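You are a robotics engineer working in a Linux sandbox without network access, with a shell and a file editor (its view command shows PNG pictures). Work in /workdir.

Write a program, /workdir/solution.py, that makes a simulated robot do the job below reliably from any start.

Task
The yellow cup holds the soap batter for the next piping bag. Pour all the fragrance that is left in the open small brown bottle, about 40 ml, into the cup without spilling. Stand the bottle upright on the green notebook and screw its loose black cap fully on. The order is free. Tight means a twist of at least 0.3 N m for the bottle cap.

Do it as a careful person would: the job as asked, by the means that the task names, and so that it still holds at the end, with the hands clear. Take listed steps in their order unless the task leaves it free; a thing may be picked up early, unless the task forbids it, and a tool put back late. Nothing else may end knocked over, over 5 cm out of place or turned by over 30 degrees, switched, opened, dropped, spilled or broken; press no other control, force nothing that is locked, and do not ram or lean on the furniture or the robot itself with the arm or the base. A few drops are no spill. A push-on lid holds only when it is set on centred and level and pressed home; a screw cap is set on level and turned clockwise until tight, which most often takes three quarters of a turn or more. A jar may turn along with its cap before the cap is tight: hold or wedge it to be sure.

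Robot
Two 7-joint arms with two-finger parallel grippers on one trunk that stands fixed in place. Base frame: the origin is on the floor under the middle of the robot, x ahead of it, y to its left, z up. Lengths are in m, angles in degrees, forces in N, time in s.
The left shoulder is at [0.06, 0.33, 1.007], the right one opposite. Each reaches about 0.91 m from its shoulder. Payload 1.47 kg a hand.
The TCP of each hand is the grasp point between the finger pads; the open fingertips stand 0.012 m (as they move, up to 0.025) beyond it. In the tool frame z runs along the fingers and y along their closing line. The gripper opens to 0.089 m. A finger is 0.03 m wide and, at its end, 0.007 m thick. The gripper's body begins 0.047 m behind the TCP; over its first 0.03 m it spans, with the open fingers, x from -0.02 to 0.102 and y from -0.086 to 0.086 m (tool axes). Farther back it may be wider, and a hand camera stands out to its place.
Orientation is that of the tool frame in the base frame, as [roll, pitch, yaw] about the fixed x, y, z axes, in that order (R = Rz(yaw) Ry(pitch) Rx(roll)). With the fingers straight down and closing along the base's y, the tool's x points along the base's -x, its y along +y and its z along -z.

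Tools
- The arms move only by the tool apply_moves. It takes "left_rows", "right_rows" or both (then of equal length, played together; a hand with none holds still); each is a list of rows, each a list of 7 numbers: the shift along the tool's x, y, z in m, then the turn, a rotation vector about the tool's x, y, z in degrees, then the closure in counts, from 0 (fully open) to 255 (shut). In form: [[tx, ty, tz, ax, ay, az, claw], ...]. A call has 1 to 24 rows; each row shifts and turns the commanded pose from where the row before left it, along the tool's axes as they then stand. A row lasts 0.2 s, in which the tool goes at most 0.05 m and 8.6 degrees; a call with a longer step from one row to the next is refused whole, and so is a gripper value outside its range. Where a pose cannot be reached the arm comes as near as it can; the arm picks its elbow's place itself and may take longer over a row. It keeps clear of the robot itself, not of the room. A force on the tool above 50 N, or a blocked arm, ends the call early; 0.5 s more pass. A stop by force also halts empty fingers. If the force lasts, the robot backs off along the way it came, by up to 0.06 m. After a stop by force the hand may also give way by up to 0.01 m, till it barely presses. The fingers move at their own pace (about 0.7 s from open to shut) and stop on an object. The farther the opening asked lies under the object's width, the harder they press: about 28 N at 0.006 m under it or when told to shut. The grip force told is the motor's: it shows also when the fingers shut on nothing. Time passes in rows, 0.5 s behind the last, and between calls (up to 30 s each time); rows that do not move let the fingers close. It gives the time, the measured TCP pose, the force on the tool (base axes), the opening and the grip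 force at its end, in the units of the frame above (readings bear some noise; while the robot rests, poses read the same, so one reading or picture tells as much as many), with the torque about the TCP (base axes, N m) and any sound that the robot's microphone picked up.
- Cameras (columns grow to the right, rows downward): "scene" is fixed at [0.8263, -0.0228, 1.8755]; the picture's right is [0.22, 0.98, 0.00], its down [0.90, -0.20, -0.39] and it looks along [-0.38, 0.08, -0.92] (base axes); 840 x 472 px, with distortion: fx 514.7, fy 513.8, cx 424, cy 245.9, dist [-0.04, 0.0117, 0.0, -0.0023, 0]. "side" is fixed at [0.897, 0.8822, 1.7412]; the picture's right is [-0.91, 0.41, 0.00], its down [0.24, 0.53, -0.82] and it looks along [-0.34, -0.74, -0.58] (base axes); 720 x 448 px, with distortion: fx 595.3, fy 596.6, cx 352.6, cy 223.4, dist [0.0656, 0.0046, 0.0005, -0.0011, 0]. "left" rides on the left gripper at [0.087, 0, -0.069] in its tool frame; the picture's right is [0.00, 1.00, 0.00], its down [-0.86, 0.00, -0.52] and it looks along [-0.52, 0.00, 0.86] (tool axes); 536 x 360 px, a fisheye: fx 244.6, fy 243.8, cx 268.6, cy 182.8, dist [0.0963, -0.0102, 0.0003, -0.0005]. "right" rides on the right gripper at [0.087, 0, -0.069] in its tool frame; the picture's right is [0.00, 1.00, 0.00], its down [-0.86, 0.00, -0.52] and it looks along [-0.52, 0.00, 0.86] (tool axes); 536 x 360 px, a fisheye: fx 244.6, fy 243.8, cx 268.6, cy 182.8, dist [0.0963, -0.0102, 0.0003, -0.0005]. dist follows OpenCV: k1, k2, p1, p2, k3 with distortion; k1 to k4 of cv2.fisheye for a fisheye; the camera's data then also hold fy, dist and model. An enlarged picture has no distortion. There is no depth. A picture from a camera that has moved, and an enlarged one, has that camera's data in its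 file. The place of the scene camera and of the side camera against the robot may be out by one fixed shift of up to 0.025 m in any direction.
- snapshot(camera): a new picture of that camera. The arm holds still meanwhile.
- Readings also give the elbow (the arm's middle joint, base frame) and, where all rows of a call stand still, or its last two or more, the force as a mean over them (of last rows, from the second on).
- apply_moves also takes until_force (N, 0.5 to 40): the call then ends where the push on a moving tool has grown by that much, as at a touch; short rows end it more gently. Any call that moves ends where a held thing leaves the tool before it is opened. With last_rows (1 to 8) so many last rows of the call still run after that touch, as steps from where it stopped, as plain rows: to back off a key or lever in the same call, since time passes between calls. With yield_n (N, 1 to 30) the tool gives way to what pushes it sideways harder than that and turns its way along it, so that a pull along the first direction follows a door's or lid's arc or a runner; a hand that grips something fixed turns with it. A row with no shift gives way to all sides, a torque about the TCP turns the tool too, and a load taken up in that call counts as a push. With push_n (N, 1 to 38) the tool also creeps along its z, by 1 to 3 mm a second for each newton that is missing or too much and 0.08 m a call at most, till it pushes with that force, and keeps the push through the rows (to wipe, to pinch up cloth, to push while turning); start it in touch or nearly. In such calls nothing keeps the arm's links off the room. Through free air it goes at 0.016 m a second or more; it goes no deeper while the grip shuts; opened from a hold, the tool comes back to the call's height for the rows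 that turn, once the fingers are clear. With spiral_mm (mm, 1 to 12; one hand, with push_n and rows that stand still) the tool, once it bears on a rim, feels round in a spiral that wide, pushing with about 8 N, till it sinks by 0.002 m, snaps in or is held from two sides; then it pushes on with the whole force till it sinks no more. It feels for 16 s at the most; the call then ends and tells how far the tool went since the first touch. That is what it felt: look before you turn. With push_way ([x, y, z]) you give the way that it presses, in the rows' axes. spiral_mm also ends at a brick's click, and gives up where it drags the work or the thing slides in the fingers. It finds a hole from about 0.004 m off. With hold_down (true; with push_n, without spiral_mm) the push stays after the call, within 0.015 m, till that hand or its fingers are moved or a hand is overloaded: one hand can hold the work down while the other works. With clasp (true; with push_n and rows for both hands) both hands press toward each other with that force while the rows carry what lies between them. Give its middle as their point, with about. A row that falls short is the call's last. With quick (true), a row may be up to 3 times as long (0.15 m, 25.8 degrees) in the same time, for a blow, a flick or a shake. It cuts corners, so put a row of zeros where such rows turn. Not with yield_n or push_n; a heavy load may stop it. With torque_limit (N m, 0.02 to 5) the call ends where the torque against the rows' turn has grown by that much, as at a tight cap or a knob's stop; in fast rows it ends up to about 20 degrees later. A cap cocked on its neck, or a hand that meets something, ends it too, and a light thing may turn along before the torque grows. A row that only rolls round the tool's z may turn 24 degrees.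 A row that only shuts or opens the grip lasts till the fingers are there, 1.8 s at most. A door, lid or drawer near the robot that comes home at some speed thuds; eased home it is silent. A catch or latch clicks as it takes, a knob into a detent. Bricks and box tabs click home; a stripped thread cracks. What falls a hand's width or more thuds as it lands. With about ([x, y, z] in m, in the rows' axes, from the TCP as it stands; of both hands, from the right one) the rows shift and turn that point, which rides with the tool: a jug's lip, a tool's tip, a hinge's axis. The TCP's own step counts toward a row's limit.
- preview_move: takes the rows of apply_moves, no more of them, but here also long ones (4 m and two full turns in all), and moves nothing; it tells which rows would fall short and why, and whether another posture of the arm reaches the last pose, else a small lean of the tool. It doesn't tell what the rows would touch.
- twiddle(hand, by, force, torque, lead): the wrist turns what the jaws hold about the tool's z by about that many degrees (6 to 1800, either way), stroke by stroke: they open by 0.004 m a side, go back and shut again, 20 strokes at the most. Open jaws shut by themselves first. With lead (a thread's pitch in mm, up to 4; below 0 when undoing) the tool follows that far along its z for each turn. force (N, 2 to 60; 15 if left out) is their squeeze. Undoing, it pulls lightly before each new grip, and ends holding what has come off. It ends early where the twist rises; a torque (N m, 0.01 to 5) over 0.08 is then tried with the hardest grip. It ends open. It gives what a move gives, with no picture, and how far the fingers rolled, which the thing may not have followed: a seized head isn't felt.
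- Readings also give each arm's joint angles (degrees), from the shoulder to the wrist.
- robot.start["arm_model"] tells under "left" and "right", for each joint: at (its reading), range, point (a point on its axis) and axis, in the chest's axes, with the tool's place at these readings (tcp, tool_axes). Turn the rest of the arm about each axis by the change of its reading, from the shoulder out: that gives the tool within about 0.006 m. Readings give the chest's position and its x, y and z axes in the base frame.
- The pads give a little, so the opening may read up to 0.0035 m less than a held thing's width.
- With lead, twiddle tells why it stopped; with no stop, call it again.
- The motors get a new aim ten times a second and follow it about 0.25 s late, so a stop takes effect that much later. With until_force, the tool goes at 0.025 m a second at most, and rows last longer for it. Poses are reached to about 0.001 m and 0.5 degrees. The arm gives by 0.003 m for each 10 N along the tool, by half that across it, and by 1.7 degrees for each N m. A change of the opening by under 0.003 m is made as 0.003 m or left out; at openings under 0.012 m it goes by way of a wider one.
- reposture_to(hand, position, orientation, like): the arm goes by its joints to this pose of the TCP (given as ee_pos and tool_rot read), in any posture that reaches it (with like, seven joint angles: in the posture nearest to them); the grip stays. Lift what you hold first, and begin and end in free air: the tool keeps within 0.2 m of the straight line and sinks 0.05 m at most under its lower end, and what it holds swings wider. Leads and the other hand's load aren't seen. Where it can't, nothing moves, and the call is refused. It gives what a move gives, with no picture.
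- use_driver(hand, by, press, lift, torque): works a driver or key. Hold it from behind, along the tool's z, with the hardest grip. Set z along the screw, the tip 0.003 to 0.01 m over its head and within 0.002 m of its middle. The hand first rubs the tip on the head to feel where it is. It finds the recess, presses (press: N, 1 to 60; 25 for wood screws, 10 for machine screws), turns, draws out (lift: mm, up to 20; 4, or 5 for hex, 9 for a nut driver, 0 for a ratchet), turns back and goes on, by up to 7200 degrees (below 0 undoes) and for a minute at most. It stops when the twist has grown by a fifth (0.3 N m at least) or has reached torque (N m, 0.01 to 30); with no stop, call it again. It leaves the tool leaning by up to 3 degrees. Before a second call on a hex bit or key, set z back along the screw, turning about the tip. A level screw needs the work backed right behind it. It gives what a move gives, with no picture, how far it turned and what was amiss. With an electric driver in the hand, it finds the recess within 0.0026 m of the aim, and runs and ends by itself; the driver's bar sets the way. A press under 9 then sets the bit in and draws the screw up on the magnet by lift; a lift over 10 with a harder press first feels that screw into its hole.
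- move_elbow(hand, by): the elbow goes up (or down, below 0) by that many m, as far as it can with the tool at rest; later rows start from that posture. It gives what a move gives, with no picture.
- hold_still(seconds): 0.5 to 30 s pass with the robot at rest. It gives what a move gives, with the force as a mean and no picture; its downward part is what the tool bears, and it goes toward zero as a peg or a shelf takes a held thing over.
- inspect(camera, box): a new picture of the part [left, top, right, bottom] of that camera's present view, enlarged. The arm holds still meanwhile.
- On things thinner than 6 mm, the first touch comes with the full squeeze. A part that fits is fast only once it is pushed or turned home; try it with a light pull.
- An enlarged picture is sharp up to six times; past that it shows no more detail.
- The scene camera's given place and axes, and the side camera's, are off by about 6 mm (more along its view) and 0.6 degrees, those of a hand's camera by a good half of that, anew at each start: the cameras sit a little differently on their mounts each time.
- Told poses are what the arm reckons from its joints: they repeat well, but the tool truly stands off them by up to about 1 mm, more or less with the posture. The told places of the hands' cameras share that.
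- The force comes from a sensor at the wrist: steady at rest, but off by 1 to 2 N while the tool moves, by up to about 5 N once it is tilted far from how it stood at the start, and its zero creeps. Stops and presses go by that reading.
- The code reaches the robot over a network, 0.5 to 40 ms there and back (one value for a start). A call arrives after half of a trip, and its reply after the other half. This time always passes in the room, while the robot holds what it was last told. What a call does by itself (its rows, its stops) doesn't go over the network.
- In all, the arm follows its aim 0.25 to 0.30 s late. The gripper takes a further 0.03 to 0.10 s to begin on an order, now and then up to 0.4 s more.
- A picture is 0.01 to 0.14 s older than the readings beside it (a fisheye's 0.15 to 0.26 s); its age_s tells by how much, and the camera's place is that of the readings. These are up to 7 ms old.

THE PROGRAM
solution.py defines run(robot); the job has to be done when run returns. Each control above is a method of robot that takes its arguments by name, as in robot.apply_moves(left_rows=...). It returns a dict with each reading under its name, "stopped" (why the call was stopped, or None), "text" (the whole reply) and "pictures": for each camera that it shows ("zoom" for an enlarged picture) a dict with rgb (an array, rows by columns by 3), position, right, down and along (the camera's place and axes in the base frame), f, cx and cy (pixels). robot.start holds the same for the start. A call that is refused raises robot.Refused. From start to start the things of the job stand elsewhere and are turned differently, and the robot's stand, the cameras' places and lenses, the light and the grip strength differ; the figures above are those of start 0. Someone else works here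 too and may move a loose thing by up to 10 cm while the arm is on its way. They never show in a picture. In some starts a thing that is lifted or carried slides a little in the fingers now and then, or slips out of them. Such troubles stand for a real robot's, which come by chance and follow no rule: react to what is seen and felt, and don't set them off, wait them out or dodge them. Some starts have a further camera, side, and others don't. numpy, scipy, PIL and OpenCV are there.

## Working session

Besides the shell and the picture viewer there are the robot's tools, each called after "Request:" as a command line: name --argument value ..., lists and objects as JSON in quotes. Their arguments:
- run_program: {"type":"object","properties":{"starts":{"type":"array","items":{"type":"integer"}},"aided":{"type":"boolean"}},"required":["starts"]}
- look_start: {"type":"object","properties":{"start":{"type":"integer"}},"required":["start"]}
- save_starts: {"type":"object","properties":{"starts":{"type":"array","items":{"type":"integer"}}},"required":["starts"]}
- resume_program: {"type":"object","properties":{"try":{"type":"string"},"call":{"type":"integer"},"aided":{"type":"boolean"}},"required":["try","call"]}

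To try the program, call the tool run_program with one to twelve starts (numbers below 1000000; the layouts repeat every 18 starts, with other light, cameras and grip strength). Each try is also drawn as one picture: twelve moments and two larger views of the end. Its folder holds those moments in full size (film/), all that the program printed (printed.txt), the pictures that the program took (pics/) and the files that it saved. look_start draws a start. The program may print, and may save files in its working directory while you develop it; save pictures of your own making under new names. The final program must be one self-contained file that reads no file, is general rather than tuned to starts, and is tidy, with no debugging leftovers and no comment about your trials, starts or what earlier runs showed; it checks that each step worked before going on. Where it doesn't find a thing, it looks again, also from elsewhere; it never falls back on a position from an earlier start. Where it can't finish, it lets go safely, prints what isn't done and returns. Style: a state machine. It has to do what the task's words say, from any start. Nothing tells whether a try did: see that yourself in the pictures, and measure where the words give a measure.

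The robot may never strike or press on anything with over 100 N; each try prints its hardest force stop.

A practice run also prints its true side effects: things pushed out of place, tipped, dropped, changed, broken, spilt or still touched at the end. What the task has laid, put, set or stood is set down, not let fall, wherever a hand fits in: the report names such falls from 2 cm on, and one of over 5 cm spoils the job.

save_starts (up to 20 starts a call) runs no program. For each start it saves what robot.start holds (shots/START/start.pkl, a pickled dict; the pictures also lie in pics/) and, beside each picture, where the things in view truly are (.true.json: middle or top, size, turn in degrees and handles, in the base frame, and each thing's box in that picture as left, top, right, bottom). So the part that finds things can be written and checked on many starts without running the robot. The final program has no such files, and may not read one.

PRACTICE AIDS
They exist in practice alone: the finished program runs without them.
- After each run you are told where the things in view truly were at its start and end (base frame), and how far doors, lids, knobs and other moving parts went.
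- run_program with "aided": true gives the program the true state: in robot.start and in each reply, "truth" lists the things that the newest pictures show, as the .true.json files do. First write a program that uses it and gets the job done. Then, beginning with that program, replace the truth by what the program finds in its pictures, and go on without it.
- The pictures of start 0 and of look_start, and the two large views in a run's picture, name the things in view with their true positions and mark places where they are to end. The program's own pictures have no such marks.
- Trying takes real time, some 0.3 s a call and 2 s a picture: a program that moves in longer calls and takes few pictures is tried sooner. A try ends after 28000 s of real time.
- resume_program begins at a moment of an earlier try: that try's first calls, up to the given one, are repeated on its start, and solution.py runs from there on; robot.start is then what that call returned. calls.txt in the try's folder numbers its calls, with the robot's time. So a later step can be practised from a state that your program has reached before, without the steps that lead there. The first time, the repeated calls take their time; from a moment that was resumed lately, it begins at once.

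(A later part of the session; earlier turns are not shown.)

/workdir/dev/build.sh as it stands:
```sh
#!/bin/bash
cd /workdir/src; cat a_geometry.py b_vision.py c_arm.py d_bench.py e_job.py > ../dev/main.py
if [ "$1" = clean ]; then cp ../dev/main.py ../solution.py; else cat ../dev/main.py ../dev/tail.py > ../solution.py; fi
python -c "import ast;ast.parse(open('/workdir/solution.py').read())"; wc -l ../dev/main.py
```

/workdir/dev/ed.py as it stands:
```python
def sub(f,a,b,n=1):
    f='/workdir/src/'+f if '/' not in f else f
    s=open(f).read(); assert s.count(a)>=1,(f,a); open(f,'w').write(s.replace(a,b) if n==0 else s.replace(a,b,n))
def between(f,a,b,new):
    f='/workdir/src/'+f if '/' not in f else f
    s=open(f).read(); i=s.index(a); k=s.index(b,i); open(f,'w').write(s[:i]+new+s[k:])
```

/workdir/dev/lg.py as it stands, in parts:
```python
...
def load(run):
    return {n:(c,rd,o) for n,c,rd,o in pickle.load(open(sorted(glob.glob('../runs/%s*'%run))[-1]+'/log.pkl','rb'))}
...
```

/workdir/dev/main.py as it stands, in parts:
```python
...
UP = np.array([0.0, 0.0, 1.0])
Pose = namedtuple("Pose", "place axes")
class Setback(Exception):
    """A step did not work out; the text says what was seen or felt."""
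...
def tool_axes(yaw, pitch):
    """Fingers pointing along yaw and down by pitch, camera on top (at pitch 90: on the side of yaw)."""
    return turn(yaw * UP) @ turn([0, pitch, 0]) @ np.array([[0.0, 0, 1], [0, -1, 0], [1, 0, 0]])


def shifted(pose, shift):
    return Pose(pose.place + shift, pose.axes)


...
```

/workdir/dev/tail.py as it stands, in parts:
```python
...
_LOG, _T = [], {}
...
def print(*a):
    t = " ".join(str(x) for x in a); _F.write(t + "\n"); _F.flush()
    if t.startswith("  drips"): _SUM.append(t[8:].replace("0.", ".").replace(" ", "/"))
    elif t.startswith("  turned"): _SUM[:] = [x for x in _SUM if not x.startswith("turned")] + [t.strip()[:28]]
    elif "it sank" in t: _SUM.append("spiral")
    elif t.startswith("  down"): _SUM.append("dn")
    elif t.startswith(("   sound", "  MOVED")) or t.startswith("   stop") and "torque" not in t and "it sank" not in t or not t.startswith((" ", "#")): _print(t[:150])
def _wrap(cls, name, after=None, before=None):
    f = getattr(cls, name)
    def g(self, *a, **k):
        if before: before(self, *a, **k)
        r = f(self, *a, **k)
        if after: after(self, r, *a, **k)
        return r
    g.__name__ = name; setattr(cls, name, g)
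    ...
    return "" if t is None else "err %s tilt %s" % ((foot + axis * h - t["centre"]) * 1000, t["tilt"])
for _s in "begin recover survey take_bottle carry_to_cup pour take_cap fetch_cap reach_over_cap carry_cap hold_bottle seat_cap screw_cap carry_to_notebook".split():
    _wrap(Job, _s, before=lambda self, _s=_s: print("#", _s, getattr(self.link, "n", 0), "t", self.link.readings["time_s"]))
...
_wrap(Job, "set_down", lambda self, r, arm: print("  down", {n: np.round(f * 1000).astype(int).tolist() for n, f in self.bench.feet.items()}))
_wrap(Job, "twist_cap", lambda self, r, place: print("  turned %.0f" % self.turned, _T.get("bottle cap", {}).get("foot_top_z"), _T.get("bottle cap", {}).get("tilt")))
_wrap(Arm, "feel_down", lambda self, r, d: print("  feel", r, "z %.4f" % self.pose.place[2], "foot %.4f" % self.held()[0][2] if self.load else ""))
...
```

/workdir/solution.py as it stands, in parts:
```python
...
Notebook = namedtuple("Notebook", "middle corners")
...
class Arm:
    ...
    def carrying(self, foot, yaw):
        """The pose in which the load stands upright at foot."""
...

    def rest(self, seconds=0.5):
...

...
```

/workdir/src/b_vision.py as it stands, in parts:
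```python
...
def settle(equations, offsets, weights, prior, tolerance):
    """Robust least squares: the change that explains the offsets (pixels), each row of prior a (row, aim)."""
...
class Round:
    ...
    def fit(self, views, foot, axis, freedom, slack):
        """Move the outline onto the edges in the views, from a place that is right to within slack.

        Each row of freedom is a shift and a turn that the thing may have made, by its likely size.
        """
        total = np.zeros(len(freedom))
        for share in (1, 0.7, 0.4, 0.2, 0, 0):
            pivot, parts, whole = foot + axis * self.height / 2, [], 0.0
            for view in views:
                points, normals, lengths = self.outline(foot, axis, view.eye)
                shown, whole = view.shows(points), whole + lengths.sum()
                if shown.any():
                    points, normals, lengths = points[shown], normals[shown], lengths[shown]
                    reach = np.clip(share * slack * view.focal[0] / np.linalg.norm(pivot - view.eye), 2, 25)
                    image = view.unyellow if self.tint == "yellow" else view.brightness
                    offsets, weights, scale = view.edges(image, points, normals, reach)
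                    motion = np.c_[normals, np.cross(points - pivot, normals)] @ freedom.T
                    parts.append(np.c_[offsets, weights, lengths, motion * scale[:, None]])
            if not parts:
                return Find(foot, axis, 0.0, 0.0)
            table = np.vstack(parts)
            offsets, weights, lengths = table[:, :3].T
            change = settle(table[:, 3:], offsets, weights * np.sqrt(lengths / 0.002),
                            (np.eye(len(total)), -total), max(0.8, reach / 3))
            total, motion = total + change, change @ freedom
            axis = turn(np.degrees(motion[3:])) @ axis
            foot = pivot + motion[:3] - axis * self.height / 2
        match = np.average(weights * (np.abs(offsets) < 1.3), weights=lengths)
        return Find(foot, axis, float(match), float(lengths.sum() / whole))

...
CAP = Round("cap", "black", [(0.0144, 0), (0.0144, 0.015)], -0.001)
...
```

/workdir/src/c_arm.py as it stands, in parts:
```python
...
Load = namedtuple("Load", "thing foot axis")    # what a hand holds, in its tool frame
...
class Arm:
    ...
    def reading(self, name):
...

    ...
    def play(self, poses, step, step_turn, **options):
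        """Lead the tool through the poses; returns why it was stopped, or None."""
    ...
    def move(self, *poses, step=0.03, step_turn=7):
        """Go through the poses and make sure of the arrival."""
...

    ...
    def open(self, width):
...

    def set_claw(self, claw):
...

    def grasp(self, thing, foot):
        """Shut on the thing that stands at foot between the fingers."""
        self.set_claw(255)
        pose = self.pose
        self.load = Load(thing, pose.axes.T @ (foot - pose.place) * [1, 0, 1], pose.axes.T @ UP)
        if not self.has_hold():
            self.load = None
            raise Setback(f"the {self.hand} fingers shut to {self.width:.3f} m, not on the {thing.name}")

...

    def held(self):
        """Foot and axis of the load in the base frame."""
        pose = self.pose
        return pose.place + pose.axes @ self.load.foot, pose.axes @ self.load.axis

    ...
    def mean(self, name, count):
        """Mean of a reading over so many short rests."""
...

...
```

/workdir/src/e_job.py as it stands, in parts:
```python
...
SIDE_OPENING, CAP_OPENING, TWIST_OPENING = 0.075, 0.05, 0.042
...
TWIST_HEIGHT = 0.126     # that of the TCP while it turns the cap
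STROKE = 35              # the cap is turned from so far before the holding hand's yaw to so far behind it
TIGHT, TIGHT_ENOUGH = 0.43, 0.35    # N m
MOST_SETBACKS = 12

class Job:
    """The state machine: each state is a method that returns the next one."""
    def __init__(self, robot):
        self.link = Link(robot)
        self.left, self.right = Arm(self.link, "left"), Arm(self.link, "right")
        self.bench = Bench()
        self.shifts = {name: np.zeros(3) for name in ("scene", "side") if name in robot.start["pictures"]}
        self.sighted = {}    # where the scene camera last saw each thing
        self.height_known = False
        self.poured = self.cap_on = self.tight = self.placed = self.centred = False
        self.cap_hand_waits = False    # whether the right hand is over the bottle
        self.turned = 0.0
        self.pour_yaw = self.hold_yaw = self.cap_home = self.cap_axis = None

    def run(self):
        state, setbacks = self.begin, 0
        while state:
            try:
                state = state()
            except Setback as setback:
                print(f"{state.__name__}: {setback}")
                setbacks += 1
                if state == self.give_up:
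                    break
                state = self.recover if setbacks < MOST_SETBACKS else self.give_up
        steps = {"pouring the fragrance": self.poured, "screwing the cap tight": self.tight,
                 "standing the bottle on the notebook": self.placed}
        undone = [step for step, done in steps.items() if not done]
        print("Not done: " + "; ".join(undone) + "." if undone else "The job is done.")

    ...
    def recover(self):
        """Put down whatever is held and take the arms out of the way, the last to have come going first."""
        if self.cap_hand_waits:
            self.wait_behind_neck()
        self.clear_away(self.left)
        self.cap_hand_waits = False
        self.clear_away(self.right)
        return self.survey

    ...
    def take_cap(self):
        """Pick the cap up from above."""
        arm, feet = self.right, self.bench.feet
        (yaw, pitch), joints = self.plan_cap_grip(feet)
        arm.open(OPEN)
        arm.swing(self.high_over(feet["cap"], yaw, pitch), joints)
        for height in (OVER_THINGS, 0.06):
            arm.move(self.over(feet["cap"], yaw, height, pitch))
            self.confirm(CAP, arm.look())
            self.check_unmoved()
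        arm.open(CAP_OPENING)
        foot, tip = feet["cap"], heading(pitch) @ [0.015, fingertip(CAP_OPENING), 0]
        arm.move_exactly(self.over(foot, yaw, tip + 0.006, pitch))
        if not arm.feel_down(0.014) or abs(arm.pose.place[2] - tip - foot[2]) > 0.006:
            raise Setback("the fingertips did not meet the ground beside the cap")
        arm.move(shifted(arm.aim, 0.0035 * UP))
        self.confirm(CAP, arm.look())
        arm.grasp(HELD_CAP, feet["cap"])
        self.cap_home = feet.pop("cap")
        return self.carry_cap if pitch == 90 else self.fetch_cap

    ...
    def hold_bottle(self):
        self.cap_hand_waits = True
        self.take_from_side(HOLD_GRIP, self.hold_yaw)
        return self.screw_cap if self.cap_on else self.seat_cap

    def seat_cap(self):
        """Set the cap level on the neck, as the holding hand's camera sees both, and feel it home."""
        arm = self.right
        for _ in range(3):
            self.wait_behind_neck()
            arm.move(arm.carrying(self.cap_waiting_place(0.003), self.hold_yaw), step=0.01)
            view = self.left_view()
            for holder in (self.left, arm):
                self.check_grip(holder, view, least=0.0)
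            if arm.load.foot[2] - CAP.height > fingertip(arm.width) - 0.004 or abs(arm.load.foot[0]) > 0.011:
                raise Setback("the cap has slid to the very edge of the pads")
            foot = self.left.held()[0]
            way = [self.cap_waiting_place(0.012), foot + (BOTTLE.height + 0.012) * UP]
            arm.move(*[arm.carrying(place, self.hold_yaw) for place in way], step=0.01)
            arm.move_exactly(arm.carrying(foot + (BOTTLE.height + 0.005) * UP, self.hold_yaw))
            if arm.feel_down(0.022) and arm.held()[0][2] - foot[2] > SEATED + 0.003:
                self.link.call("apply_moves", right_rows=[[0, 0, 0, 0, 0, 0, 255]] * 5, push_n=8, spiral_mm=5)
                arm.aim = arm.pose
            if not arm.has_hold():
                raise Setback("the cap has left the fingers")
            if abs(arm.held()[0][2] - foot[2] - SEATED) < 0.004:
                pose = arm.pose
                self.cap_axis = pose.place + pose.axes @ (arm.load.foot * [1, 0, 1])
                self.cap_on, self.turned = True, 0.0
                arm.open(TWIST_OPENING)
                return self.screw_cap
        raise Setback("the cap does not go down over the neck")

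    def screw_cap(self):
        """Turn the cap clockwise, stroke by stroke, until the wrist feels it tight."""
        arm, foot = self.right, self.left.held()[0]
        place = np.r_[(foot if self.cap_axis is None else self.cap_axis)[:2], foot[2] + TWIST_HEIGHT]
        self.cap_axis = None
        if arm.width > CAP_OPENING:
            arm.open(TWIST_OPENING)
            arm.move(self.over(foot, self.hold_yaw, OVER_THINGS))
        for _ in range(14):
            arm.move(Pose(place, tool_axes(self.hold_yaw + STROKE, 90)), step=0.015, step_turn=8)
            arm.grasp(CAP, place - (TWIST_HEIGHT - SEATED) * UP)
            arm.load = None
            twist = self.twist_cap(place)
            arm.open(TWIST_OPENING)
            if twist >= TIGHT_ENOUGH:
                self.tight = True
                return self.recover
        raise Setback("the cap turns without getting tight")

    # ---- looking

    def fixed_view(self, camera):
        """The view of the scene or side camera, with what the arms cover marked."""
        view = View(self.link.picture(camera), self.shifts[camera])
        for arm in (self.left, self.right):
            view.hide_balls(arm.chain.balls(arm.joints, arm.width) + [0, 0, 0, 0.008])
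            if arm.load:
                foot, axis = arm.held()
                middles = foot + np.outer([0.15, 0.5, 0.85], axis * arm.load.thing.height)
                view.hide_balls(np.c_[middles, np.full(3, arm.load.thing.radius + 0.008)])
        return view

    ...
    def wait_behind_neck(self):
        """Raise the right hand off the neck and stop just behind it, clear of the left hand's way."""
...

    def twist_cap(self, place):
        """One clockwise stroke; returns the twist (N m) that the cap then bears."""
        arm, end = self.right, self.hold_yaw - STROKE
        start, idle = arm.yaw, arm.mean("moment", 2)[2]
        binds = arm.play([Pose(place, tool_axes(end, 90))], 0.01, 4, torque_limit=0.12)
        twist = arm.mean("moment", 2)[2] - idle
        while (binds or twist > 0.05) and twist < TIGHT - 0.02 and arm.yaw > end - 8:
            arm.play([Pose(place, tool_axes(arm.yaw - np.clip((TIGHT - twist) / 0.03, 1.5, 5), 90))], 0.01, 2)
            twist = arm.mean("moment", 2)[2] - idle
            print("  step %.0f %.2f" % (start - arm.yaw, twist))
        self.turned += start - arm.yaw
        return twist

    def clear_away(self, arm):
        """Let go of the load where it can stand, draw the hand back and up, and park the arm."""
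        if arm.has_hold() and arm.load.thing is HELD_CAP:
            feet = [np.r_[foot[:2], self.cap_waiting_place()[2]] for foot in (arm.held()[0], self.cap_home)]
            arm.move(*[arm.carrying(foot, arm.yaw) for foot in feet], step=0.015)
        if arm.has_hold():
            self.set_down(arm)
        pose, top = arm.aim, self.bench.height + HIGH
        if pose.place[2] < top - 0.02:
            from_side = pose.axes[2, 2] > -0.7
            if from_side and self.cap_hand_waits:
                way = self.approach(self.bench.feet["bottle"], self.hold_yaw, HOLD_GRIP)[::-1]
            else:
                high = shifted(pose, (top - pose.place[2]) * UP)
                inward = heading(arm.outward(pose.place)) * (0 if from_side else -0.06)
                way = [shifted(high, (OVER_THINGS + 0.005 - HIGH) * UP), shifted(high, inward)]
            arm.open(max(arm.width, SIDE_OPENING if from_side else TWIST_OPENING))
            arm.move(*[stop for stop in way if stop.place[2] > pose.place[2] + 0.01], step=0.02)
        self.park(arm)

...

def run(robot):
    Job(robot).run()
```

View /workdir/m0.png

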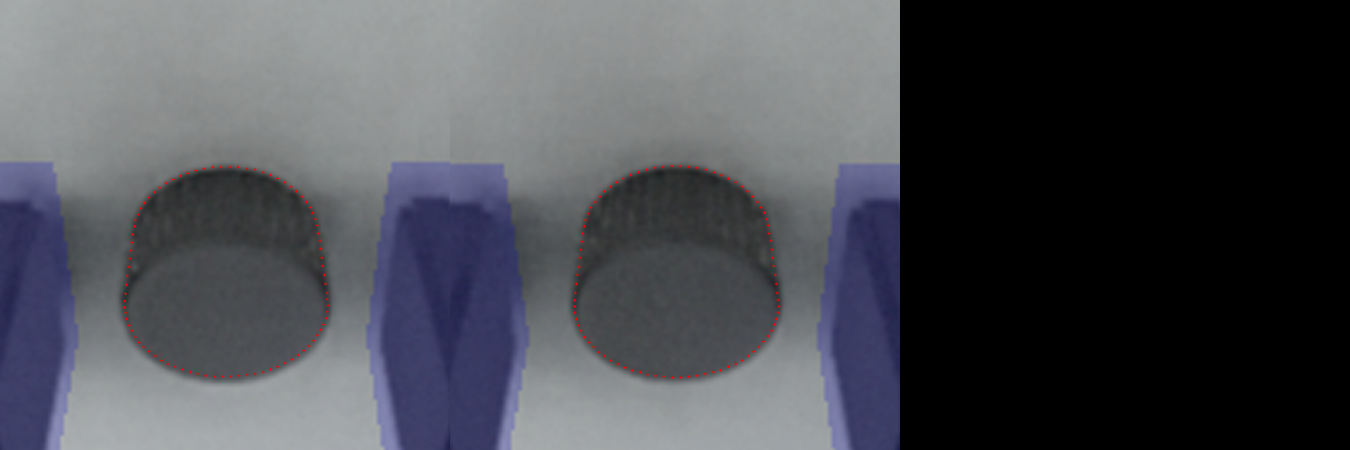

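```bash
cd /workdir/dev; cat > e.py <<'EOF'
from ed import *
sub('b_vision.py','parts.append(np.c_[offsets, weights, lengths, motion * scale[:, None]])','parts.append(np.c_[offsets, weights, lengths, scale, motion * scale[:, None]])')
sub('b_vision.py','''            offsets, weights, lengths = table[:, :3].T
            change = settle(table[:, 3:],''','''            offsets, weights, lengths, scale = table[:, :4].T
            change = settle(table[:, 4:],''')
sub('b_vision.py','(np.abs(offsets) < 1.3)','(np.abs(offsets) < np.maximum(1.3, 0.0008 * scale))')
sub('e_job.py','''        arm.move(shifted(arm.aim, 0.0035 * UP))
''','''        foot[2] = arm.pose.place[2] - tip
        arm.move(shifted(arm.aim, 0.0035 * UP))
''')
between('e_job.py','''    def screw_cap''','''    # ---- looking''','''    def screw_cap(self):
        """Turn the cap clockwise, stroke by stroke, until the wrist feels it tight."""
        arm = self.right
        for _ in range(12):
            self.grasp_cap(STROKE)
            idle = arm.mean("moment", 2)[2]
            binds = self.turn_cap(-2 * STROKE, 4, torque_limit=BINDING)
            if binds and self.turned < LEAST_TURN:
                return self.ease_cap
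            twist = arm.mean("moment", 2)[2] - idle
            while (binds or twist > BINDING / 2) and twist < TIGHT and arm.yaw > self.hold_yaw - STROKE - 8:
                self.turn_cap(-np.clip((TIGHT - twist) / 0.025, 1.5, 5), 2)
                twist = arm.mean("moment", 2)[2] - idle
            arm.open(TWIST_OPENING)
            if twist >= TIGHT_ENOUGH:
                print(f"The cap is tight at {twist:.2f} N m, after {self.turned:.0f} degrees.")
                self.tight = True
                return self.recover
        raise Setback("the cap turns without getting tight")

    def ease_cap(self):
        """Turn a cap that binds too soon, as a cocked one does, back until it lies level on the thread."""
        self.right.open(TWIST_OPENING)
        for _ in range(2 + int(self.turned / (2 * STROKE))):
            self.grasp_cap(-STROKE)
            self.turn_cap(2 * STROKE, 4, torque_limit=TIGHT)
            self.right.open(TWIST_OPENING)
        self.turned = 0.0
        raise Setback("the cap bound before it was down")

''')
between('e_job.py','''    def twist_cap''','''    def clear_away''','''    def grasp_cap(self, swing):
        """Shut the right hand, turned by swing from the holding hand's yaw, on the cap that sits on the neck."""
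        arm = self.right
        if not self.left.has_hold():
            raise Setback("the left hand has lost the bottle")
        arm.move(Pose(self.twist_place, tool_axes(self.hold_yaw + swing, 90)), step=0.015, step_turn=8)
        arm.pinch(CAP)

    def turn_cap(self, angle, pace, **options):
        """Turn the cap counter-clockwise by angle; tells whether it was stopped."""
        arm, before = self.right, self.right.yaw
        stopped = arm.play([Pose(self.twist_place, tool_axes(before + angle, 90))], 0.01, pace, **options)
        self.turned += before - arm.yaw
        return bool(stopped)

''')
between('e_job.py','''                pose = arm.pose
                self.cap_axis''','''                self.cap_on, self.turned''','''                middle = arm.aim.place + arm.aim.axes @ (arm.load.foot * [1, 0, 1])
                self.twist_place = np.r_[middle[:2], foot[2] + TWIST_HEIGHT]
''')
sub('e_job.py','''        return self.screw_cap if self.cap_on else self.seat_cap
''','''        if not self.cap_on:
            return self.seat_cap
        self.twist_place = self.left.held()[0] + TWIST_HEIGHT * UP
        self.right.move(Pose(self.twist_place + 0.026 * UP, self.right.aim.axes), step=0.01)
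        return self.screw_cap
''')
sub('e_job.py','''        self.wait_behind_neck()
        return self.hold_bottle
''','''        arm.open(TWIST_OPENING)
        self.wait_behind_neck()
        return self.hold_bottle
''')
sub('e_job.py','self.cap_home = self.cap_axis = None','self.cap_home = self.twist_place = None')
sub('e_job.py','TIGHT, TIGHT_ENOUGH = 0.43, 0.35    # N m\n','''LEAST_TURN = 180         # a cap that binds sooner is not on its thread
BINDING, TIGHT_ENOUGH, TIGHT = 0.12, 0.36, 0.41    # N m
''')
between('c_arm.py','''    def grasp(self''','''    def held(self''','''    def pinch(self, thing):
        """Shut the fingers, and make sure that they have met the thing."""
        self.set_claw(255)
        if not self.spans(thing):
            raise Setback(f"the {self.hand} fingers shut to {self.width:.3f} m, not on the {thing.name}")

    def grasp(self, thing, foot):
        """Take the thing that stands at foot between the fingers as the load."""
        self.pinch(thing)
        pose = self.pose
        self.load = Load(thing, pose.axes.T @ (foot - pose.place) * [1, 0, 1], pose.axes.T @ UP)

    def spans(self, thing):
        return -0.005 < self.width - 2 * thing.radius < 0.003

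    def has_hold(self):
        return self.load is not None and self.spans(self.load.thing)

''')
sub('../dev/tail.py','''_wrap(Job, "twist_cap", lambda self, r, place: print("  turned %.0f" % self.turned, _T.get("bottle cap", {}).get("foot_top_z"), _T.get("bottle cap", {}).get("tilt")))''','''_wrap(Job, "turn_cap", lambda self, r, *a, **k: print("  turn %.0f" % self.turned, self.right.reading("contact_force"), self.right.reading("moment") * 100))''')
sub('../dev/tail.py','seat_cap screw_cap','seat_cap screw_cap ease_cap')
EOF
python e.py; ./build.sh
```

```text
1449 ../dev/main.py
```

Request:
run_program --starts '[100,101,102,103,104,105,106,107,108,109,110,111]' --aided true

```text
start 100: the program ran to its end; ended at 281 s after 234 calls; force stops 0; side effects: none; picture: runs/028_start100/film.png
truly, at the start (base frame, m): fragrance bottle middle [0.599, 0.031, 0.956], turned 77.0 degrees; plastic cup middle [0.534, 0.309, 0.959], turned -14.0 degrees; notebook middle [0.455, -0.2, 0.906], turned -3.0 degrees; bottle cap middle [0.45, 0.05, 0.908], turned -90.0 degrees
truly, at the end (base frame, m): fragrance bottle middle [0.459, -0.207, 0.969], turned 47.0 degrees; plastic cup middle [0.534, 0.309, 0.959], turned -14.0 degrees; notebook middle [0.455, -0.2, 0.906], turned -3.0 degrees; silicone spatula middle [0.487, -0.58, 0.904], turned -6.0 degrees; teaspoon middle [0.53, -0.47, 0.907], turned -15.0 degrees; bottle cap middle [0.459, -0.207, 1.02], turned -82.0 degrees; batter jug middle [0.711, -0.621, 0.973], turned 30.0 degrees
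truly, parts that move: tare key slides from 0 (shut) to 2 (open) mm: -0 at the start, -0 to -0 on the way, -0 at the end; yellow clip bar turns from 0 (shut) to 60 (open) degrees: 52 at the start, 52 to 52 on the way, 52 at the end; yellow clip hook turns from 0 (shut) to 20 (open) degrees: -0 at the start, -0 to -0 on the way, -0 at the end
The cap is tight at 0.42 N m, after 358 degrees.
The job is done.
cpu 12 dn dn

start 101: the program ran to its end; ended at 286 s after 227 calls; force stops 0; side effects: none; picture: runs/028_start101/film.png
truly, at the start (base frame, m): fragrance bottle middle [0.719, 0.013, 0.956], turned -34.0 degrees; plastic cup middle [0.686, 0.192, 0.959], turned 180.0 degrees; notebook middle [0.553, -0.316, 0.906], turned 132.0 degrees
truly, at the end (base frame, m): fragrance bottle middle [0.552, -0.318, 0.969], turned -60.0 degrees; plastic cup middle [0.686, 0.192, 0.959], turned 180.0 degrees; notebook middle [0.553, -0.316, 0.906], turned 132.0 degrees; bottle cap middle [0.552, -0.318, 1.02], turned -85.0 degrees; silicone spatula middle [0.587, -0.63, 0.904], turned -6.0 degrees; teaspoon middle [0.63, -0.52, 0.907], turned -15.0 degrees
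truly, parts that move: tare key slides from 0 (shut) to 2 (open) mm: -0 at the start, -0 to -0 on the way, -0 at the end; yellow clip bar turns from 0 (shut) to 60 (open) degrees: 52 at the start, 52 to 52 on the way, 52 at the end; yellow clip hook turns from 0 (shut) to 20 (open) degrees: -0 at the start, -0 to -0 on the way, -0 at the end; top right unit drawer slides from 0 (shut) to 475 (open) mm: 0 at the start, 0 to 0 on the way, 0 at the end
The cap is tight at 0.44 N m, after 357 degrees.
The job is done.
cpu 12 dn dn

start 102: the program ran to its end; ended at 278 s after 226 calls; force stops 0; side effects: none; picture: runs/028_start102/film.png
truly, at the start (base frame, m): fragrance bottle middle [0.6, 0.047, 0.956], turned 107.0 degrees; plastic cup middle [0.626, 0.26, 0.959], turned 24.0 degrees; notebook middle [0.574, -0.234, 0.906], turned 149.0 degrees; bottle cap middle [0.5, 0.0, 0.908], turned -90.0 degrees
truly, at the end (base frame, m): fragrance bottle middle [0.575, -0.238, 0.969], turned 75.0 degrees; plastic cup middle [0.626, 0.26, 0.959], turned 24.0 degrees; notebook middle [0.574, -0.234, 0.906], turned 149.0 degrees; teaspoon middle [0.58, -0.52, 0.907], turned -15.0 degrees; bottle cap middle [0.575, -0.238, 1.02], turned -80.0 degrees; silicone spatula middle [0.537, -0.63, 0.904], turned -6.0 degrees
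truly, parts that move: yellow clip bar turns from 0 (shut) to 60 (open) degrees: 52 at the start, 52 to 52 on the way, 52 at the end; yellow clip hook turns from 0 (shut) to 20 (open) degrees: -0 at the start, -0 to -0 on the way, -0 at the end; tare key slides from 0 (shut) to 2 (open) mm: -0 at the start, -0 to -0 on the way, -0 at the end
The cap is tight at 0.43 N m, after 353 degrees.
The job is done.
cpu 15 dn dn

start 103: the program ran to its end; ended at 282 s after 226 calls; force stops 0; side effects: none; picture: runs/028_start103/film.png
truly, at the start (base frame, m): fragrance bottle middle [0.778, 0.065, 0.956], turned -125.0 degrees; plastic cup middle [0.68, 0.207, 0.959], turned -161.0 degrees; notebook middle [0.629, -0.259, 0.906], turned 151.0 degrees
truly, at the end (base frame, m): fragrance bottle middle [0.616, -0.261, 0.969], turned -162.0 degrees; plastic cup middle [0.68, 0.207, 0.959], turned -161.0 degrees; notebook middle [0.629, -0.259, 0.906], turned 151.0 degrees; bottle cap middle [0.616, -0.261, 1.02], turned -87.0 degrees; silicone spatula middle [0.588, -0.58, 0.904], turned -6.0 degrees; teaspoon middle [0.63, -0.47, 0.907], turned -15.0 degrees
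truly, parts that move: yellow clip bar turns from 0 (shut) to 60 (open) degrees: 52 at the start, 52 to 52 on the way, 52 at the end; tare key slides from 0 (shut) to 2 (open) mm: -0 at the start, -0 to -0 on the way, -0 at the end; yellow clip hook turns from 0 (shut) to 20 (open) degrees: -0 at the start, -0 to -0 on the way, -0 at the end; top right unit drawer slides from 0 (shut) to 475 (open) mm: 0 at the start, 0 to 0 on the way, 0 at the end
The cap is tight at 0.43 N m, after 352 degrees.
The job is done.
cpu 12 dn dn

start 104: the program ran to its end; ended at 274 s after 224 calls; force stops 0; side effects: none; picture: runs/028_start104/film.png
truly, at the start (base frame, m): fragrance bottle middle [0.666, -0.036, 0.956], turned 61.0 degrees; plastic cup middle [0.666, 0.157, 0.959], turned -36.0 degrees; notebook middle [0.57, -0.298, 0.906], turned 105.0 degrees; bottle cap middle [0.55, 0.0, 0.908], turned -90.0 degrees
truly, at the end (base frame, m): fragrance bottle middle [0.57, -0.305, 0.969], turned 22.0 degrees; plastic cup middle [0.666, 0.157, 0.959], turned -36.0 degrees; notebook middle [0.57, -0.298, 0.906], turned 105.0 degrees; bottle cap middle [0.57, -0.305, 1.02], turned -80.0 degrees; silicone spatula middle [0.587, -0.63, 0.904], turned -6.0 degrees; teaspoon middle [0.63, -0.52, 0.907], turned -15.0 degrees
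truly, parts that move: tare key slides from 0 (shut) to 2 (open) mm: -0 at the start, -0 to -0 on the way, -0 at the end; yellow clip bar turns from 0 (shut) to 60 (open) degrees: 52 at the start, 52 to 52 on the way, 52 at the end; yellow clip hook turns from 0 (shut) to 20 (open) degrees: -0 at the start, -0 to -0 on the way, -0 at the end; top right unit drawer slides from 0 (shut) to 475 (open) mm: 0 at the start, 0 to 0 on the way, 0 at the end
The cap is tight at 0.44 N m, after 353 degrees.
The job is done.
cpu 13 dn dn

start 105: the program ran to its end; ended at 317 s after 258 calls; force stops 0; side effects: none; picture: runs/028_start105/film.png
truly, at the start (base frame, m): fragrance bottle middle [0.692, 0.066, 0.956], turned 153.0 degrees; plastic cup middle [0.675, 0.233, 0.959], turned -115.0 degrees; notebook middle [0.562, -0.248, 0.906], turned -45.0 degrees; bottle cap middle [0.55, 0.05, 0.908], turned -90.0 degrees
truly, at the end (base frame, m): fragrance bottle middle [0.565, -0.25, 0.969], turned 129.0 degrees; plastic cup middle [0.675, 0.233, 0.959], turned -115.0 degrees; notebook middle [0.562, -0.248, 0.906], turned -45.0 degrees; bottle cap middle [0.565, -0.25, 1.02], turned -89.0 degrees; silicone spatula middle [0.587, -0.58, 0.904], turned -6.0 degrees; teaspoon middle [0.63, -0.47, 0.907], turned -15.0 degrees
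truly, parts that move: tare key slides from 0 (shut) to 2 (open) mm: -0 at the start, -0 to -0 on the way, -0 at the end; yellow clip bar turns from 0 (shut) to 60 (open) degrees: 52 at the start, 52 to 52 on the way, 52 at the end; yellow clip hook turns from 0 (shut) to 20 (open) degrees: -0 at the start, -0 to -0 on the way, -0 at the end
carry_to_cup: the bottle is not where it was seen
The cap is tight at 0.42 N m, after 352 degrees.
The job is done.
cpu 14 dn dn dn dn

start 106: the program ran to its end; ended at 292 s after 241 calls; force stops 0; side effects: none; picture: runs/028_start106/film.png
truly, at the start (base frame, m): fragrance bottle middle [0.687, 0.007, 0.956], turned -162.0 degrees; plastic cup middle [0.593, 0.141, 0.959], turned -167.0 degrees; notebook middle [0.498, -0.312, 0.906], turned -157.0 degrees; bottle cap middle [0.5, 0.0, 0.908], turned -90.0 degrees
truly, at the end (base frame, m): fragrance bottle middle [0.49, -0.323, 0.969], turned 158.0 degrees; plastic cup middle [0.593, 0.141, 0.959], turned -167.0 degrees; notebook middle [0.498, -0.312, 0.906], turned -157.0 degrees; bottle cap middle [0.49, -0.323, 1.02], turned -81.0 degrees; teaspoon middle [0.58, -0.52, 0.907], turned -15.0 degrees; silicone spatula middle [0.537, -0.63, 0.904], turned -6.0 degrees
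truly, parts that move: tare key slides from 0 (shut) to 2 (open) mm: -0 at the start, -0 to -0 on the way, -0 at the end; yellow clip bar turns from 0 (shut) to 60 (open) degrees: 52 at the start, 52 to 52 on the way, 52 at the end; yellow clip hook turns from 0 (shut) to 20 (open) degrees: -0 at the start, -0 to -0 on the way, -0 at the end; top right unit drawer slides from 0 (shut) to 475 (open) mm: 0 at the start, 0 to 0 on the way, 0 at the end
The cap is tight at 0.44 N m, after 353 degrees.
The job is done.
cpu 15 dn dn

start 107: the program ran to its end; ended at 281 s after 227 calls; force stops 0; side effects: none; picture: runs/028_start107/film.png
truly, at the start (base frame, m): fragrance bottle middle [0.584, -0.051, 0.956], turned 69.0 degrees; plastic cup middle [0.588, 0.147, 0.959], turned 78.0 degrees; notebook middle [0.555, -0.218, 0.906], turned 93.0 degrees; bottle cap middle [0.5, 0.0, 0.908], turned -90.0 degrees
truly, at the end (base frame, m): fragrance bottle middle [0.555, -0.215, 0.969], turned 47.0 degrees; plastic cup middle [0.588, 0.147, 0.959], turned 78.0 degrees; notebook middle [0.555, -0.218, 0.906], turned 93.0 degrees; teaspoon middle [0.58, -0.52, 0.907], turned -15.0 degrees; silicone spatula middle [0.537, -0.63, 0.904], turned -6.0 degrees; bottle cap middle [0.555, -0.215, 1.02], turned -80.0 degrees
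truly, parts that move: tare key slides from 0 (shut) to 2 (open) mm: -0 at the start, -0 to -0 on the way, -0 at the end; yellow clip bar turns from 0 (shut) to 60 (open) degrees: 52 at the start, 52 to 52 on the way, 52 at the end; yellow clip hook turns from 0 (shut) to 20 (open) degrees: -0 at the start, -0 to -0 on the way, -0 at the end
The cap is tight at 0.42 N m, after 352 degrees.
The job is done.
cpu 14 dn dn

start 108: the program ran to its end; ended at 283 s after 221 calls; force stops 0; side effects: none; picture: runs/028_start108/film.png
truly, at the start (base frame, m): fragrance bottle middle [0.763, 0.027, 0.956], turned -143.0 degrees; plastic cup middle [0.662, 0.186, 0.959], turned 84.0 degrees; notebook middle [0.615, -0.152, 0.906], turned -7.0 degrees; bottle cap middle [0.55, 0.05, 0.908], turned -90.0 degrees
truly, at the end (base frame, m): fragrance bottle middle [0.62, -0.161, 0.969], turned 173.0 degrees; plastic cup middle [0.662, 0.186, 0.959], turned 84.0 degrees; notebook middle [0.615, -0.152, 0.906], turned -7.0 degrees; silicone spatula middle [0.588, -0.58, 0.904], turned -6.0 degrees; teaspoon middle [0.63, -0.47, 0.907], turned -15.0 degrees
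truly, parts that move: tare key slides from 0 (shut) to 2 (open) mm: -0 at the start, -0 to -0 on the way, -0 at the end; yellow clip bar turns from 0 (shut) to 60 (open) degrees: 52 at the start, 52 to 52 on the way, 52 at the end; yellow clip hook turns from 0 (shut) to 20 (open) degrees: -0 at the start, -0 to -0 on the way, -0 at the end
The cap is tight at 0.41 N m, after 354 degrees.
The job is done.
cpu 13 dn dn

start 109: the program ran to its end; ended at 297 s after 238 calls; force stops 0; side effects: none; picture: runs/028_start109/film.png
truly, at the start (base frame, m): fragrance bottle middle [0.587, 0.013, 0.956], turned 63.0 degrees; plastic cup middle [0.602, 0.108, 0.959], turned -22.0 degrees; notebook middle [0.498, -0.361, 0.906], turned -28.0 degrees; bottle cap middle [0.5, -0.05, 0.908], turned -90.0 degrees
truly, at the end (base frame, m): fragrance bottle middle [0.493, -0.369, 0.969], turned 6.0 degrees; plastic cup middle [0.602, 0.108, 0.959], turned -22.0 degrees; notebook middle [0.498, -0.361, 0.906], turned -28.0 degrees; bottle cap middle [0.493, -0.369, 1.02], turned -85.0 degrees; teaspoon middle [0.58, -0.57, 0.907], turned -15.0 degrees; silicone spatula middle [0.537, -0.68, 0.904], turned -6.0 degrees
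truly, parts that move: yellow clip bar turns from 0 (shut) to 60 (open) degrees: 52 at the start, 52 to 52 on the way, 52 at the end; yellow clip hook turns from 0 (shut) to 20 (open) degrees: -0 at the start, -0 to -0 on the way, -0 at the end; tare key slides from 0 (shut) to 2 (open) mm: -0 at the start, -0 to -0 on the way, -0 at the end; top right unit drawer slides from 0 (shut) to 475 (open) mm: 0 at the start, 0 to 0 on the way, 0 at the end
The cap is tight at 0.45 N m, after 359 degrees.
The job is done.
cpu 15 dn dn dn

start 110: the program ran to its end; ended at 287 s after 230 calls; force stops 0; side effects: none; picture: runs/028_start110/film.png
truly, at the start (base frame, m): fragrance bottle middle [0.633, 0.053, 0.956], turned 16.0 degrees; plastic cup middle [0.637, 0.31, 0.959], turned -178.0 degrees; notebook middle [0.582, -0.232, 0.906], turned -5.0 degrees; bottle cap middle [0.5, 0.05, 0.908], turned -90.0 degrees
truly, at the end (base frame, m): fragrance bottle middle [0.58, -0.238, 0.969], turned -19.0 degrees; plastic cup middle [0.637, 0.31, 0.959], turned -178.0 degrees; notebook middle [0.582, -0.232, 0.906], turned -5.0 degrees; silicone spatula middle [0.538, -0.58, 0.904], turned -6.0 degrees; teaspoon middle [0.58, -0.47, 0.907], turned -15.0 degrees; bottle cap middle [0.58, -0.238, 1.02], turned -84.0 degrees
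truly, parts that move: tare key slides from 0 (shut) to 2 (open) mm: -0 at the start, -0 to -0 on the way, -0 at the end; yellow clip bar turns from 0 (shut) to 60 (open) degrees: 52 at the start, 52 to 52 on the way, 52 at the end; yellow clip hook turns from 0 (shut) to 20 (open) degrees: -0 at the start, -0 to -0 on the way, -0 at the end
The cap is tight at 0.41 N m, after 356 degrees.
The job is done.
cpu 14 dn dn

start 111: the program ran to its end; ended at 282 s after 229 calls; force stops 0; side effects: none; picture: runs/028_start111/film.png
truly, at the start (base frame, m): fragrance bottle middle [0.763, 0.052, 0.956], turned 107.0 degrees; plastic cup middle [0.666, 0.301, 0.959], turned 48.0 degrees; notebook middle [0.534, -0.226, 0.906], turned -51.0 degrees
truly, at the end (base frame, m): fragrance bottle middle [0.539, -0.234, 0.969], turned 63.0 degrees; plastic cup middle [0.666, 0.301, 0.959], turned 48.0 degrees; notebook middle [0.534, -0.226, 0.906], turned -51.0 degrees; bottle cap middle [0.539, -0.234, 1.02], turned -89.0 degrees; silicone spatula middle [0.587, -0.58, 0.904], turned -6.0 degrees; teaspoon middle [0.63, -0.47, 0.907], turned -15.0 degrees
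truly, parts that move: tare key slides from 0 (shut) to 2 (open) mm: -0 at the start, -0 to -0 on the way, -0 at the end; yellow clip bar turns from 0 (shut) to 60 (open) degrees: 52 at the start, 52 to 52 on the way, 52 at the end; yellow clip hook turns from 0 (shut) to 20 (open) degrees: -0 at the start, -0 to -0 on the way, -0 at the end
The cap is tight at 0.41 N m, after 352 degrees.
The job is done.
cpu 12 dn dn
```

```bash
cd /workdir; grep -l "left the tool" runs/*/*.txt; grep -h -B3 -A2 "left the tool" runs/*/printed.txt | cut -c1-150 | head -24; sed -n 9,22p runs/028_start105/trace.txt | cut -c1-140; for r in runs/02[4568]*; do echo -n "${r:9} "; grep "cap fit" $r/trace.txt | sed 's/.*\[\(.*\)\].*/\1/' | tr -d ' \n'; echo -n "; "; done; echo; grep -h -A3 "# carry_to_notebook\|# pour" runs/02[4568]*/trace.txt | grep "  grip" | cut -c1-90
```

```text
runs/006_start0/printed.txt
[-0.3, 0.1, -1.2] [0.0, 0.01, -0.01]
[-0.3, 0.1, -1.5] [0.0, -0.03, -0.01]
 t 29.4 [0.7564, 0.0265, 1.1017] [-179.9, -75.0, -0.6] q [18.8, 25.7, 10.0, 87.1, -104.5, 28.5, 109.3] F [-0.4, 0.2, -1.1] M [0.0, 0.02, -0.02] w 0.04
STOP stopped in row 9 (left hand): the held thing left the tool; the commanded pose is now the measured one
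 t 31.6 [0.6735, 0.1614, 1.1064] [-179.9, -75.1, 11.4] q [15.3, 2.5, 6.5, 115.5, -106.4, 33.6, 118.6] F [-0.5, 0.0, -0.1] M [0.02, -0.03, 0.02] w 0.0 
[-0.3, 0.2, 0.1] [-0.01, -0.02, -0.03]
  confirm bottle err [-0.4 -0.3 -0.6] tilt 0
# carry_to_cup 26 t 35.3
  grip 29 l [-59.1   0.5  30.4] 20 err [-0.8 -0.3  0.4] tilt 0 w 0.0476
  feel True z 0.9663 foot 0.9003
  down {'cup': [676, 233, 899], 'cap': [550, 51, 899], 'bottle': [621, 140, 899]}
  confirm bottle err [-0.4 -0.6 -0.6] tilt 0
# carry_to_cup 37 t 47.5
  grip 40 l [-60.2   0.8  27.5] 20 err [-1.0 -0.7  0.3] tilt 0 w 0.0476
  feel True z 0.9663 foot 0.9004
  down {'cup': [676, 233, 899], 'cap': [550, 51, 899], 'bottle': [569, 218, 899]}
carry_to_cup: the bottle is not where it was seen
# recover 45 t 55.5
# survey 50 t 63.8
# take_bottle 51 t 63.8
start2 -2.9,1.5,5.0; start3 -0.8,-1.3,-0.4; start4 10.9,1.1,1.5-0.2,1.3,-0.9; start5 2.4,-1.0,0.1; start6 ; start7 -0.0,-1.5,-1.6; start10 1.7,-0.3,-0.1; start11 1.4,1.3,0.2; start12 2.6,0.3,0.8; start6 0.1,-0.2,0.0; start8 -2.5,1.2,-1.5; start9 -0.9,0.2,-0.5; start0 2.2,0.7,-0.3; start13 -1.7,0.6,0.4; start14 -1.3,-0.3,0.5; start15 0.6,0.8,-0.3; start16 2.5,-0.7,-1.8; start17 1.6,0.8,0.5; start100 0.2,-0.4,-5.7; start101 0.4,-1.5,-0.6; start102 -1.8,1.7,2.3; start103 1.4,-2.0,9.2; start104 0.4,0.9,2.0; start105 -3.9,-0.3,6.8; start106 0.3,0.4,0.2; start107 1.4,0.6,1.8; start108 2.5,0.7,0.6; start109 3.3,1.0,1.9; start110 -2.3,-0.1,1.0; start111 1.3,-0.2,4.2; 
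  grip 83 l [-38.8  -0.8  20.5] 20 err [ 1.8 -1.2 -1.0] tilt 150 w 0.0455
  grip 113 l [-38.8  -0.8  20.5] 20 err [ 0.7 -0.7  4.1] tilt 1 w 0.0455
  grip 121 l [-46.7   0.9  20.3] 20 err [-0.7 -1.8  1.2] tilt 0 w 0.0455
  grip 59 l [-45.5   1.8  27.8] 20 err [ 0.1  3.9 -2.4] tilt 76 w 0.0455
  grip 62 l [-44.2   1.6  24.0] 20 err [-0.6  0.1 -1.8] tilt 92 w 0.0455
  grip 85 l [-44.2   1.6  24.0] 20 err [ 5.1  1.5 -1.2] tilt 2 w 0.0455
  grip 89 l [-43.8  -0.2  20.1] 20 err [1.4 0.1 0.8] tilt 3 w 0.0455
  grip 101 l [-54.6   0.2  18.2] 20 err [ 0.2 -0.3  0.4] tilt 1 w 0.0452
  grip 113 l [-44.8   0.0  24.2] 20 err [-1.1  0.3 -1.1] tilt 0 w 0.0455
  grip 55 l [-45.8   0.2  27.8] 20 err [-1.4  4.9  0.4] tilt 76 w 0.0475
  grip 58 l [-45.8   0.2  27.8] 20 err [-1.6  5.1  1.4] tilt 92 w 0.0475
  grip 72 l [-45.5   0.0  23.0] 20 err [-2.0  0.2  2.5] tilt 150 w 0.0471
  grip 61 l [-45.0   0.7  27.8] 20 err [ 0.1  4.5 -2.4] tilt 60 w 0.0472
  grip 64 l [-45.0   0.7  27.8] 20 err [ 0.2  4.8 -1.4] tilt 76 w 0.0472
  grip 56 l [-48.6   0.9  26.9] 20 err [-1.9  3.3 -1.1] tilt 76 w 0.0477
  grip 59 l [-48.6   0.9  26.9] 20 err [-2.7  3.3  0.2] tilt 92 w 0.0477
  grip 59 l [-48.2   0.9  26.8] 20 err [-1.6  4.4 -1.8] tilt 76 w 0.0475
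  grip 62 l [-48.2   0.9  26.8] 20 err [-1.9  4.0 -0.9] tilt 92 w 0.0475
  grip 62 l [-46.9  -1.4  29.0] 20 err [-0.8  5.6  2.7] tilt 106 w 0.0472
  grip 65 l [-46.9  -1.4  29.0] 20 err [0.1 4.9 2.9] tilt 125 w 0.0472
  grip 89 l [-47.2  -0.1  20.9] 20 err [-3.3 -1.5  0.6] tilt 2 w 0.0456
  grip 97 l [-48.1   0.1  28.6] 25 err [-0.2  0.2 -0.5] tilt 4 w 0.0456
  grip 96 l [-47.6   2.2  22.1] 20 err [-0.3 -0.6  0.0] tilt 1 w 0.0456
  grip 104 l [-53.3   2.2  21.4] 20 err [-1.6 -0.8  0.3] tilt 1 w 0.0456
  grip 116 l [-44.4  -0.0  23.5] 20 err [ 0.5  1.1 -1.3] tilt 0 w 0.0456
  grip 56 l [-48.9   0.4  20.8] 20 err [-0.4 -1.1 -0.6] tilt 35 w 0.0455
  grip 62 l [-51.3   2.0  25.2] 20 err [-2.0  3.5 -3.0] tilt 76 w 0.0455
  grip 53 l [-46.3   0.8  28.0] 20 err [-3.1  3.3 -2.2] tilt 76 w 0.0476
  grip 99 l [-44.4   0.9  24.1] 20 err [-3.0 -1.5 -1.3] tilt 0 w 0.0476
  grip 64 l [-46.5  -1.0  29.0] 20 err [0.1 5.5 2.2] tilt 106 w 0.0468
  grip 67 l [-44.0  -0.7  22.5] 20 err [ 0.5 -1.3 -0.3] tilt 125 w 0.0468
  grip 102 l [-50.5   0.0  20.4] 20 err [-1.7  1.4  0.6] tilt 2 w 0.0456
  grip 53 l [-47.5  -0.4  26.9] 20 err [-0.7  4.8 -0.1] tilt 76 w 0.0473
  grip 56 l [-47.5  -0.4  26.9] 20 err [-0.8  4.3  0.6] tilt 92 w 0.0473
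  grip 59 l [-45.8   0.4  27.9] 20 err [-1.8  3.6  0.6] tilt 106 w 0.0475
  grip 62 l [-44.5   0.9  22.9] 20 err [-2.3 -0.9 -0.8] tilt 125 w 0.0475
  grip 97 l [-44.5   0.9  22.9] 20 err [-2.8 -0.3 -1.7] tilt 0 w 0.0475
  grip 60 l [-45.9  -0.9  27.6] 20 err [-1.6  4.8  1.6] tilt 106 w 0.0464
  grip 63 l [-44.1   0.1  23.5] 20 err [-1.7  0.1  0.1] tilt 125 w 0.0464
  grip 56 l [-45.7   1.1  27.4] 20 err [-0.7  3.4 -2.4] tilt 92 w 0.0472
  grip 59 l [-44.1  -0.2  23.1] 20 err [-0.2 -0.7 -1.0] tilt 106 w 0.0472
  grip 115 l [-48.1  -0.0  20.7] 20 err [-1.8 -1.0  0.4] tilt 1 w 0.0456
  grip 131 l [-48.1  -0.0  20.7] 20 err [-0.8 -0.2  3.9] tilt 2 w 0.0456
  grip 54 l [-46.0   1.7  28.0] 20 err [ 0.0  3.9 -2.7] tilt 76 w 0.0456
  grip 57 l [-46.0   1.7  28.0] 20 err [-0.2  4.8 -1.8] tilt 92 w 0.0456
  grip 54 l [-44.7   2.2  27.5] 20 err [ 0.2  3.7 -2.7] tilt 76 w 0.0477
  grip 57 l [-44.7   2.2  27.5] 20 err [-0.6  4.8 -2.0] tilt 92 w 0.0477
  grip 59 l [-45.6   1.0  28.1] 20 err [-0.6  3.4 -1.8] tilt 76 w 0.0477
  grip 62 l [-44.6   0.6  23.7] 20 err [-0.4  0.2 -1.1] tilt 92 w 0.0474
  grip 50 l [-44.7   2.9  27.7] 20 err [-0.0  4.8 -2.9] tilt 76 w 0.0460
  grip 53 l [-44.7   2.9  27.7] 20 err [-0.3  5.4 -2.8] tilt 92 w 0.0456
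  grip 74 l [-51.1   0.7  21.5] 20 err [-0.8 -1.4  0.0] tilt 1 w 0.0456
  grip 98 l [-57.3   0.4  19.8] 20 err [-3.3  0.9 -0.8] tilt 3 w 0.0456
  grip 109 l [-44.6   0.0  24.0] 20 err [-0.8  0.6 -2.7] tilt 0 w 0.0456
  grip 57 l [-45.6   0.5  28.2] 20 err [-1.6  5.4 -1.1] tilt 76 w 0.0476
  grip 60 l [-45.6   0.5  28.2] 20 err [-2.2  4.8  0.1] tilt 92 w 0.0476
```

```bash
cd /workdir/dev; cat > e.py <<'EOF'
from ed import *
sub('e_job.py','except Setback as setback:','except (Setback, LookupError, ValueError, cv2.error) as setback:')
sub('../dev/tail.py','''def run(robot):
    t =''','''def _guard(name):
    f = getattr(Job, name)
    def g(self):
        try: return f(self)
        except (LookupError, ValueError, cv2.error): traceback.print_exc(); raise
    g.__name__ = name; setattr(Job, name, g)
for _s in "begin recover survey take_bottle carry_to_cup pour take_cap fetch_cap reach_over_cap carry_cap hold_bottle seat_cap screw_cap ease_cap carry_to_notebook".split(): _guard(_s)
def run(robot):
    t =''')
EOF
python e.py; cat > faults.py <<'EOF'
_run0 = run
def run(robot):
    b = [t for t in robot.start["truth"] if t["name"] == "fragrance bottle"][0]["centre"]
    fault = {(599, 31): "drop_low", (719, 13): "drop_wait", (600, 47): "drop_neck", (666, -36): "bottle", (584, -51): "cup", (763, 27): "cap",
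             (633, 53): "screw", (763, 52): "ease", (587, 13): "fetch", (687, 7): "notebook"}[(round(b[0] * 1000), round(b[1] * 1000))]
    print("FAULT", fault); once = []
    def first():
        once.append(1); return len(once) == 1
    def drop(arm):
        arm.set_claw(120); arm.rest(1); arm.set_claw(255); raise Setback("the held thing left the tool (injected)")
    def believe(job, name, d):
        job.bench.feet[name] = job.bench.feet[name] + d; job.sighted[name] = job.sighted[name] + d
    if fault == "drop_low":
        def f(job):
            if first():
                a = job.right; a.move(a.carrying(job.cap_home + [0, -0.06, 0.025], a.yaw), step=0.015); drop(a)
        _wrap(Job, "carry_cap", before=f)
    if fault == "drop_wait": _wrap(Job, "carry_cap", lambda job, r: first() and drop(job.right))
    if fault == "drop_neck":
        def f(arm, depth):
            if depth == 0.022 and first(): drop(arm)
        _wrap(Arm, "feel_down", before=f)
    if fault == "bottle": _wrap(Job, "take_bottle", before=lambda job: first() and believe(job, "bottle", [0.03, 0.05, 0]))
    if fault == "cup": _wrap(Job, "carry_to_cup", before=lambda job: first() and believe(job, "cup", [0.05, 0.06, 0]))
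    if fault == "cap": _wrap(Job, "take_cap", before=lambda job: first() and believe(job, "cap", [-0.04, 0.04, 0]))
    if fault == "notebook":
        def f(job):
            if first(): n = job.bench.notebook; job.bench.notebook = Notebook(n.middle + [0.05, 0.06, 0], n.corners + [0.05, 0.06])
        _wrap(Job, "carry_to_notebook", before=f)
    if fault == "screw":
        def f(job, r, *a, **k):
            if job.turned > 100 and first(): raise Setback("injected")
        _wrap(Job, "turn_cap", f)
    if fault == "ease":
        g = Job.turn_cap
        Job.turn_cap = lambda job, *a, **k: g(job, *a, **k) or (job.turned > 100 and first())
    if fault == "fetch":
        g = Job.best_plan
        def f(job, arm, ways, *a):
            if arm is job.right and job.placed and not once and next(iter(ways))[1] > 70: return None
            return g(job, arm, ways, *a)
        Job.best_plan = f; _wrap(Job, "fetch_cap", lambda job, r: first())
    _run0(robot)
EOF
./build.sh; cat faults.py >> ../solution.py
```

```text
1449 ../dev/main.py
```

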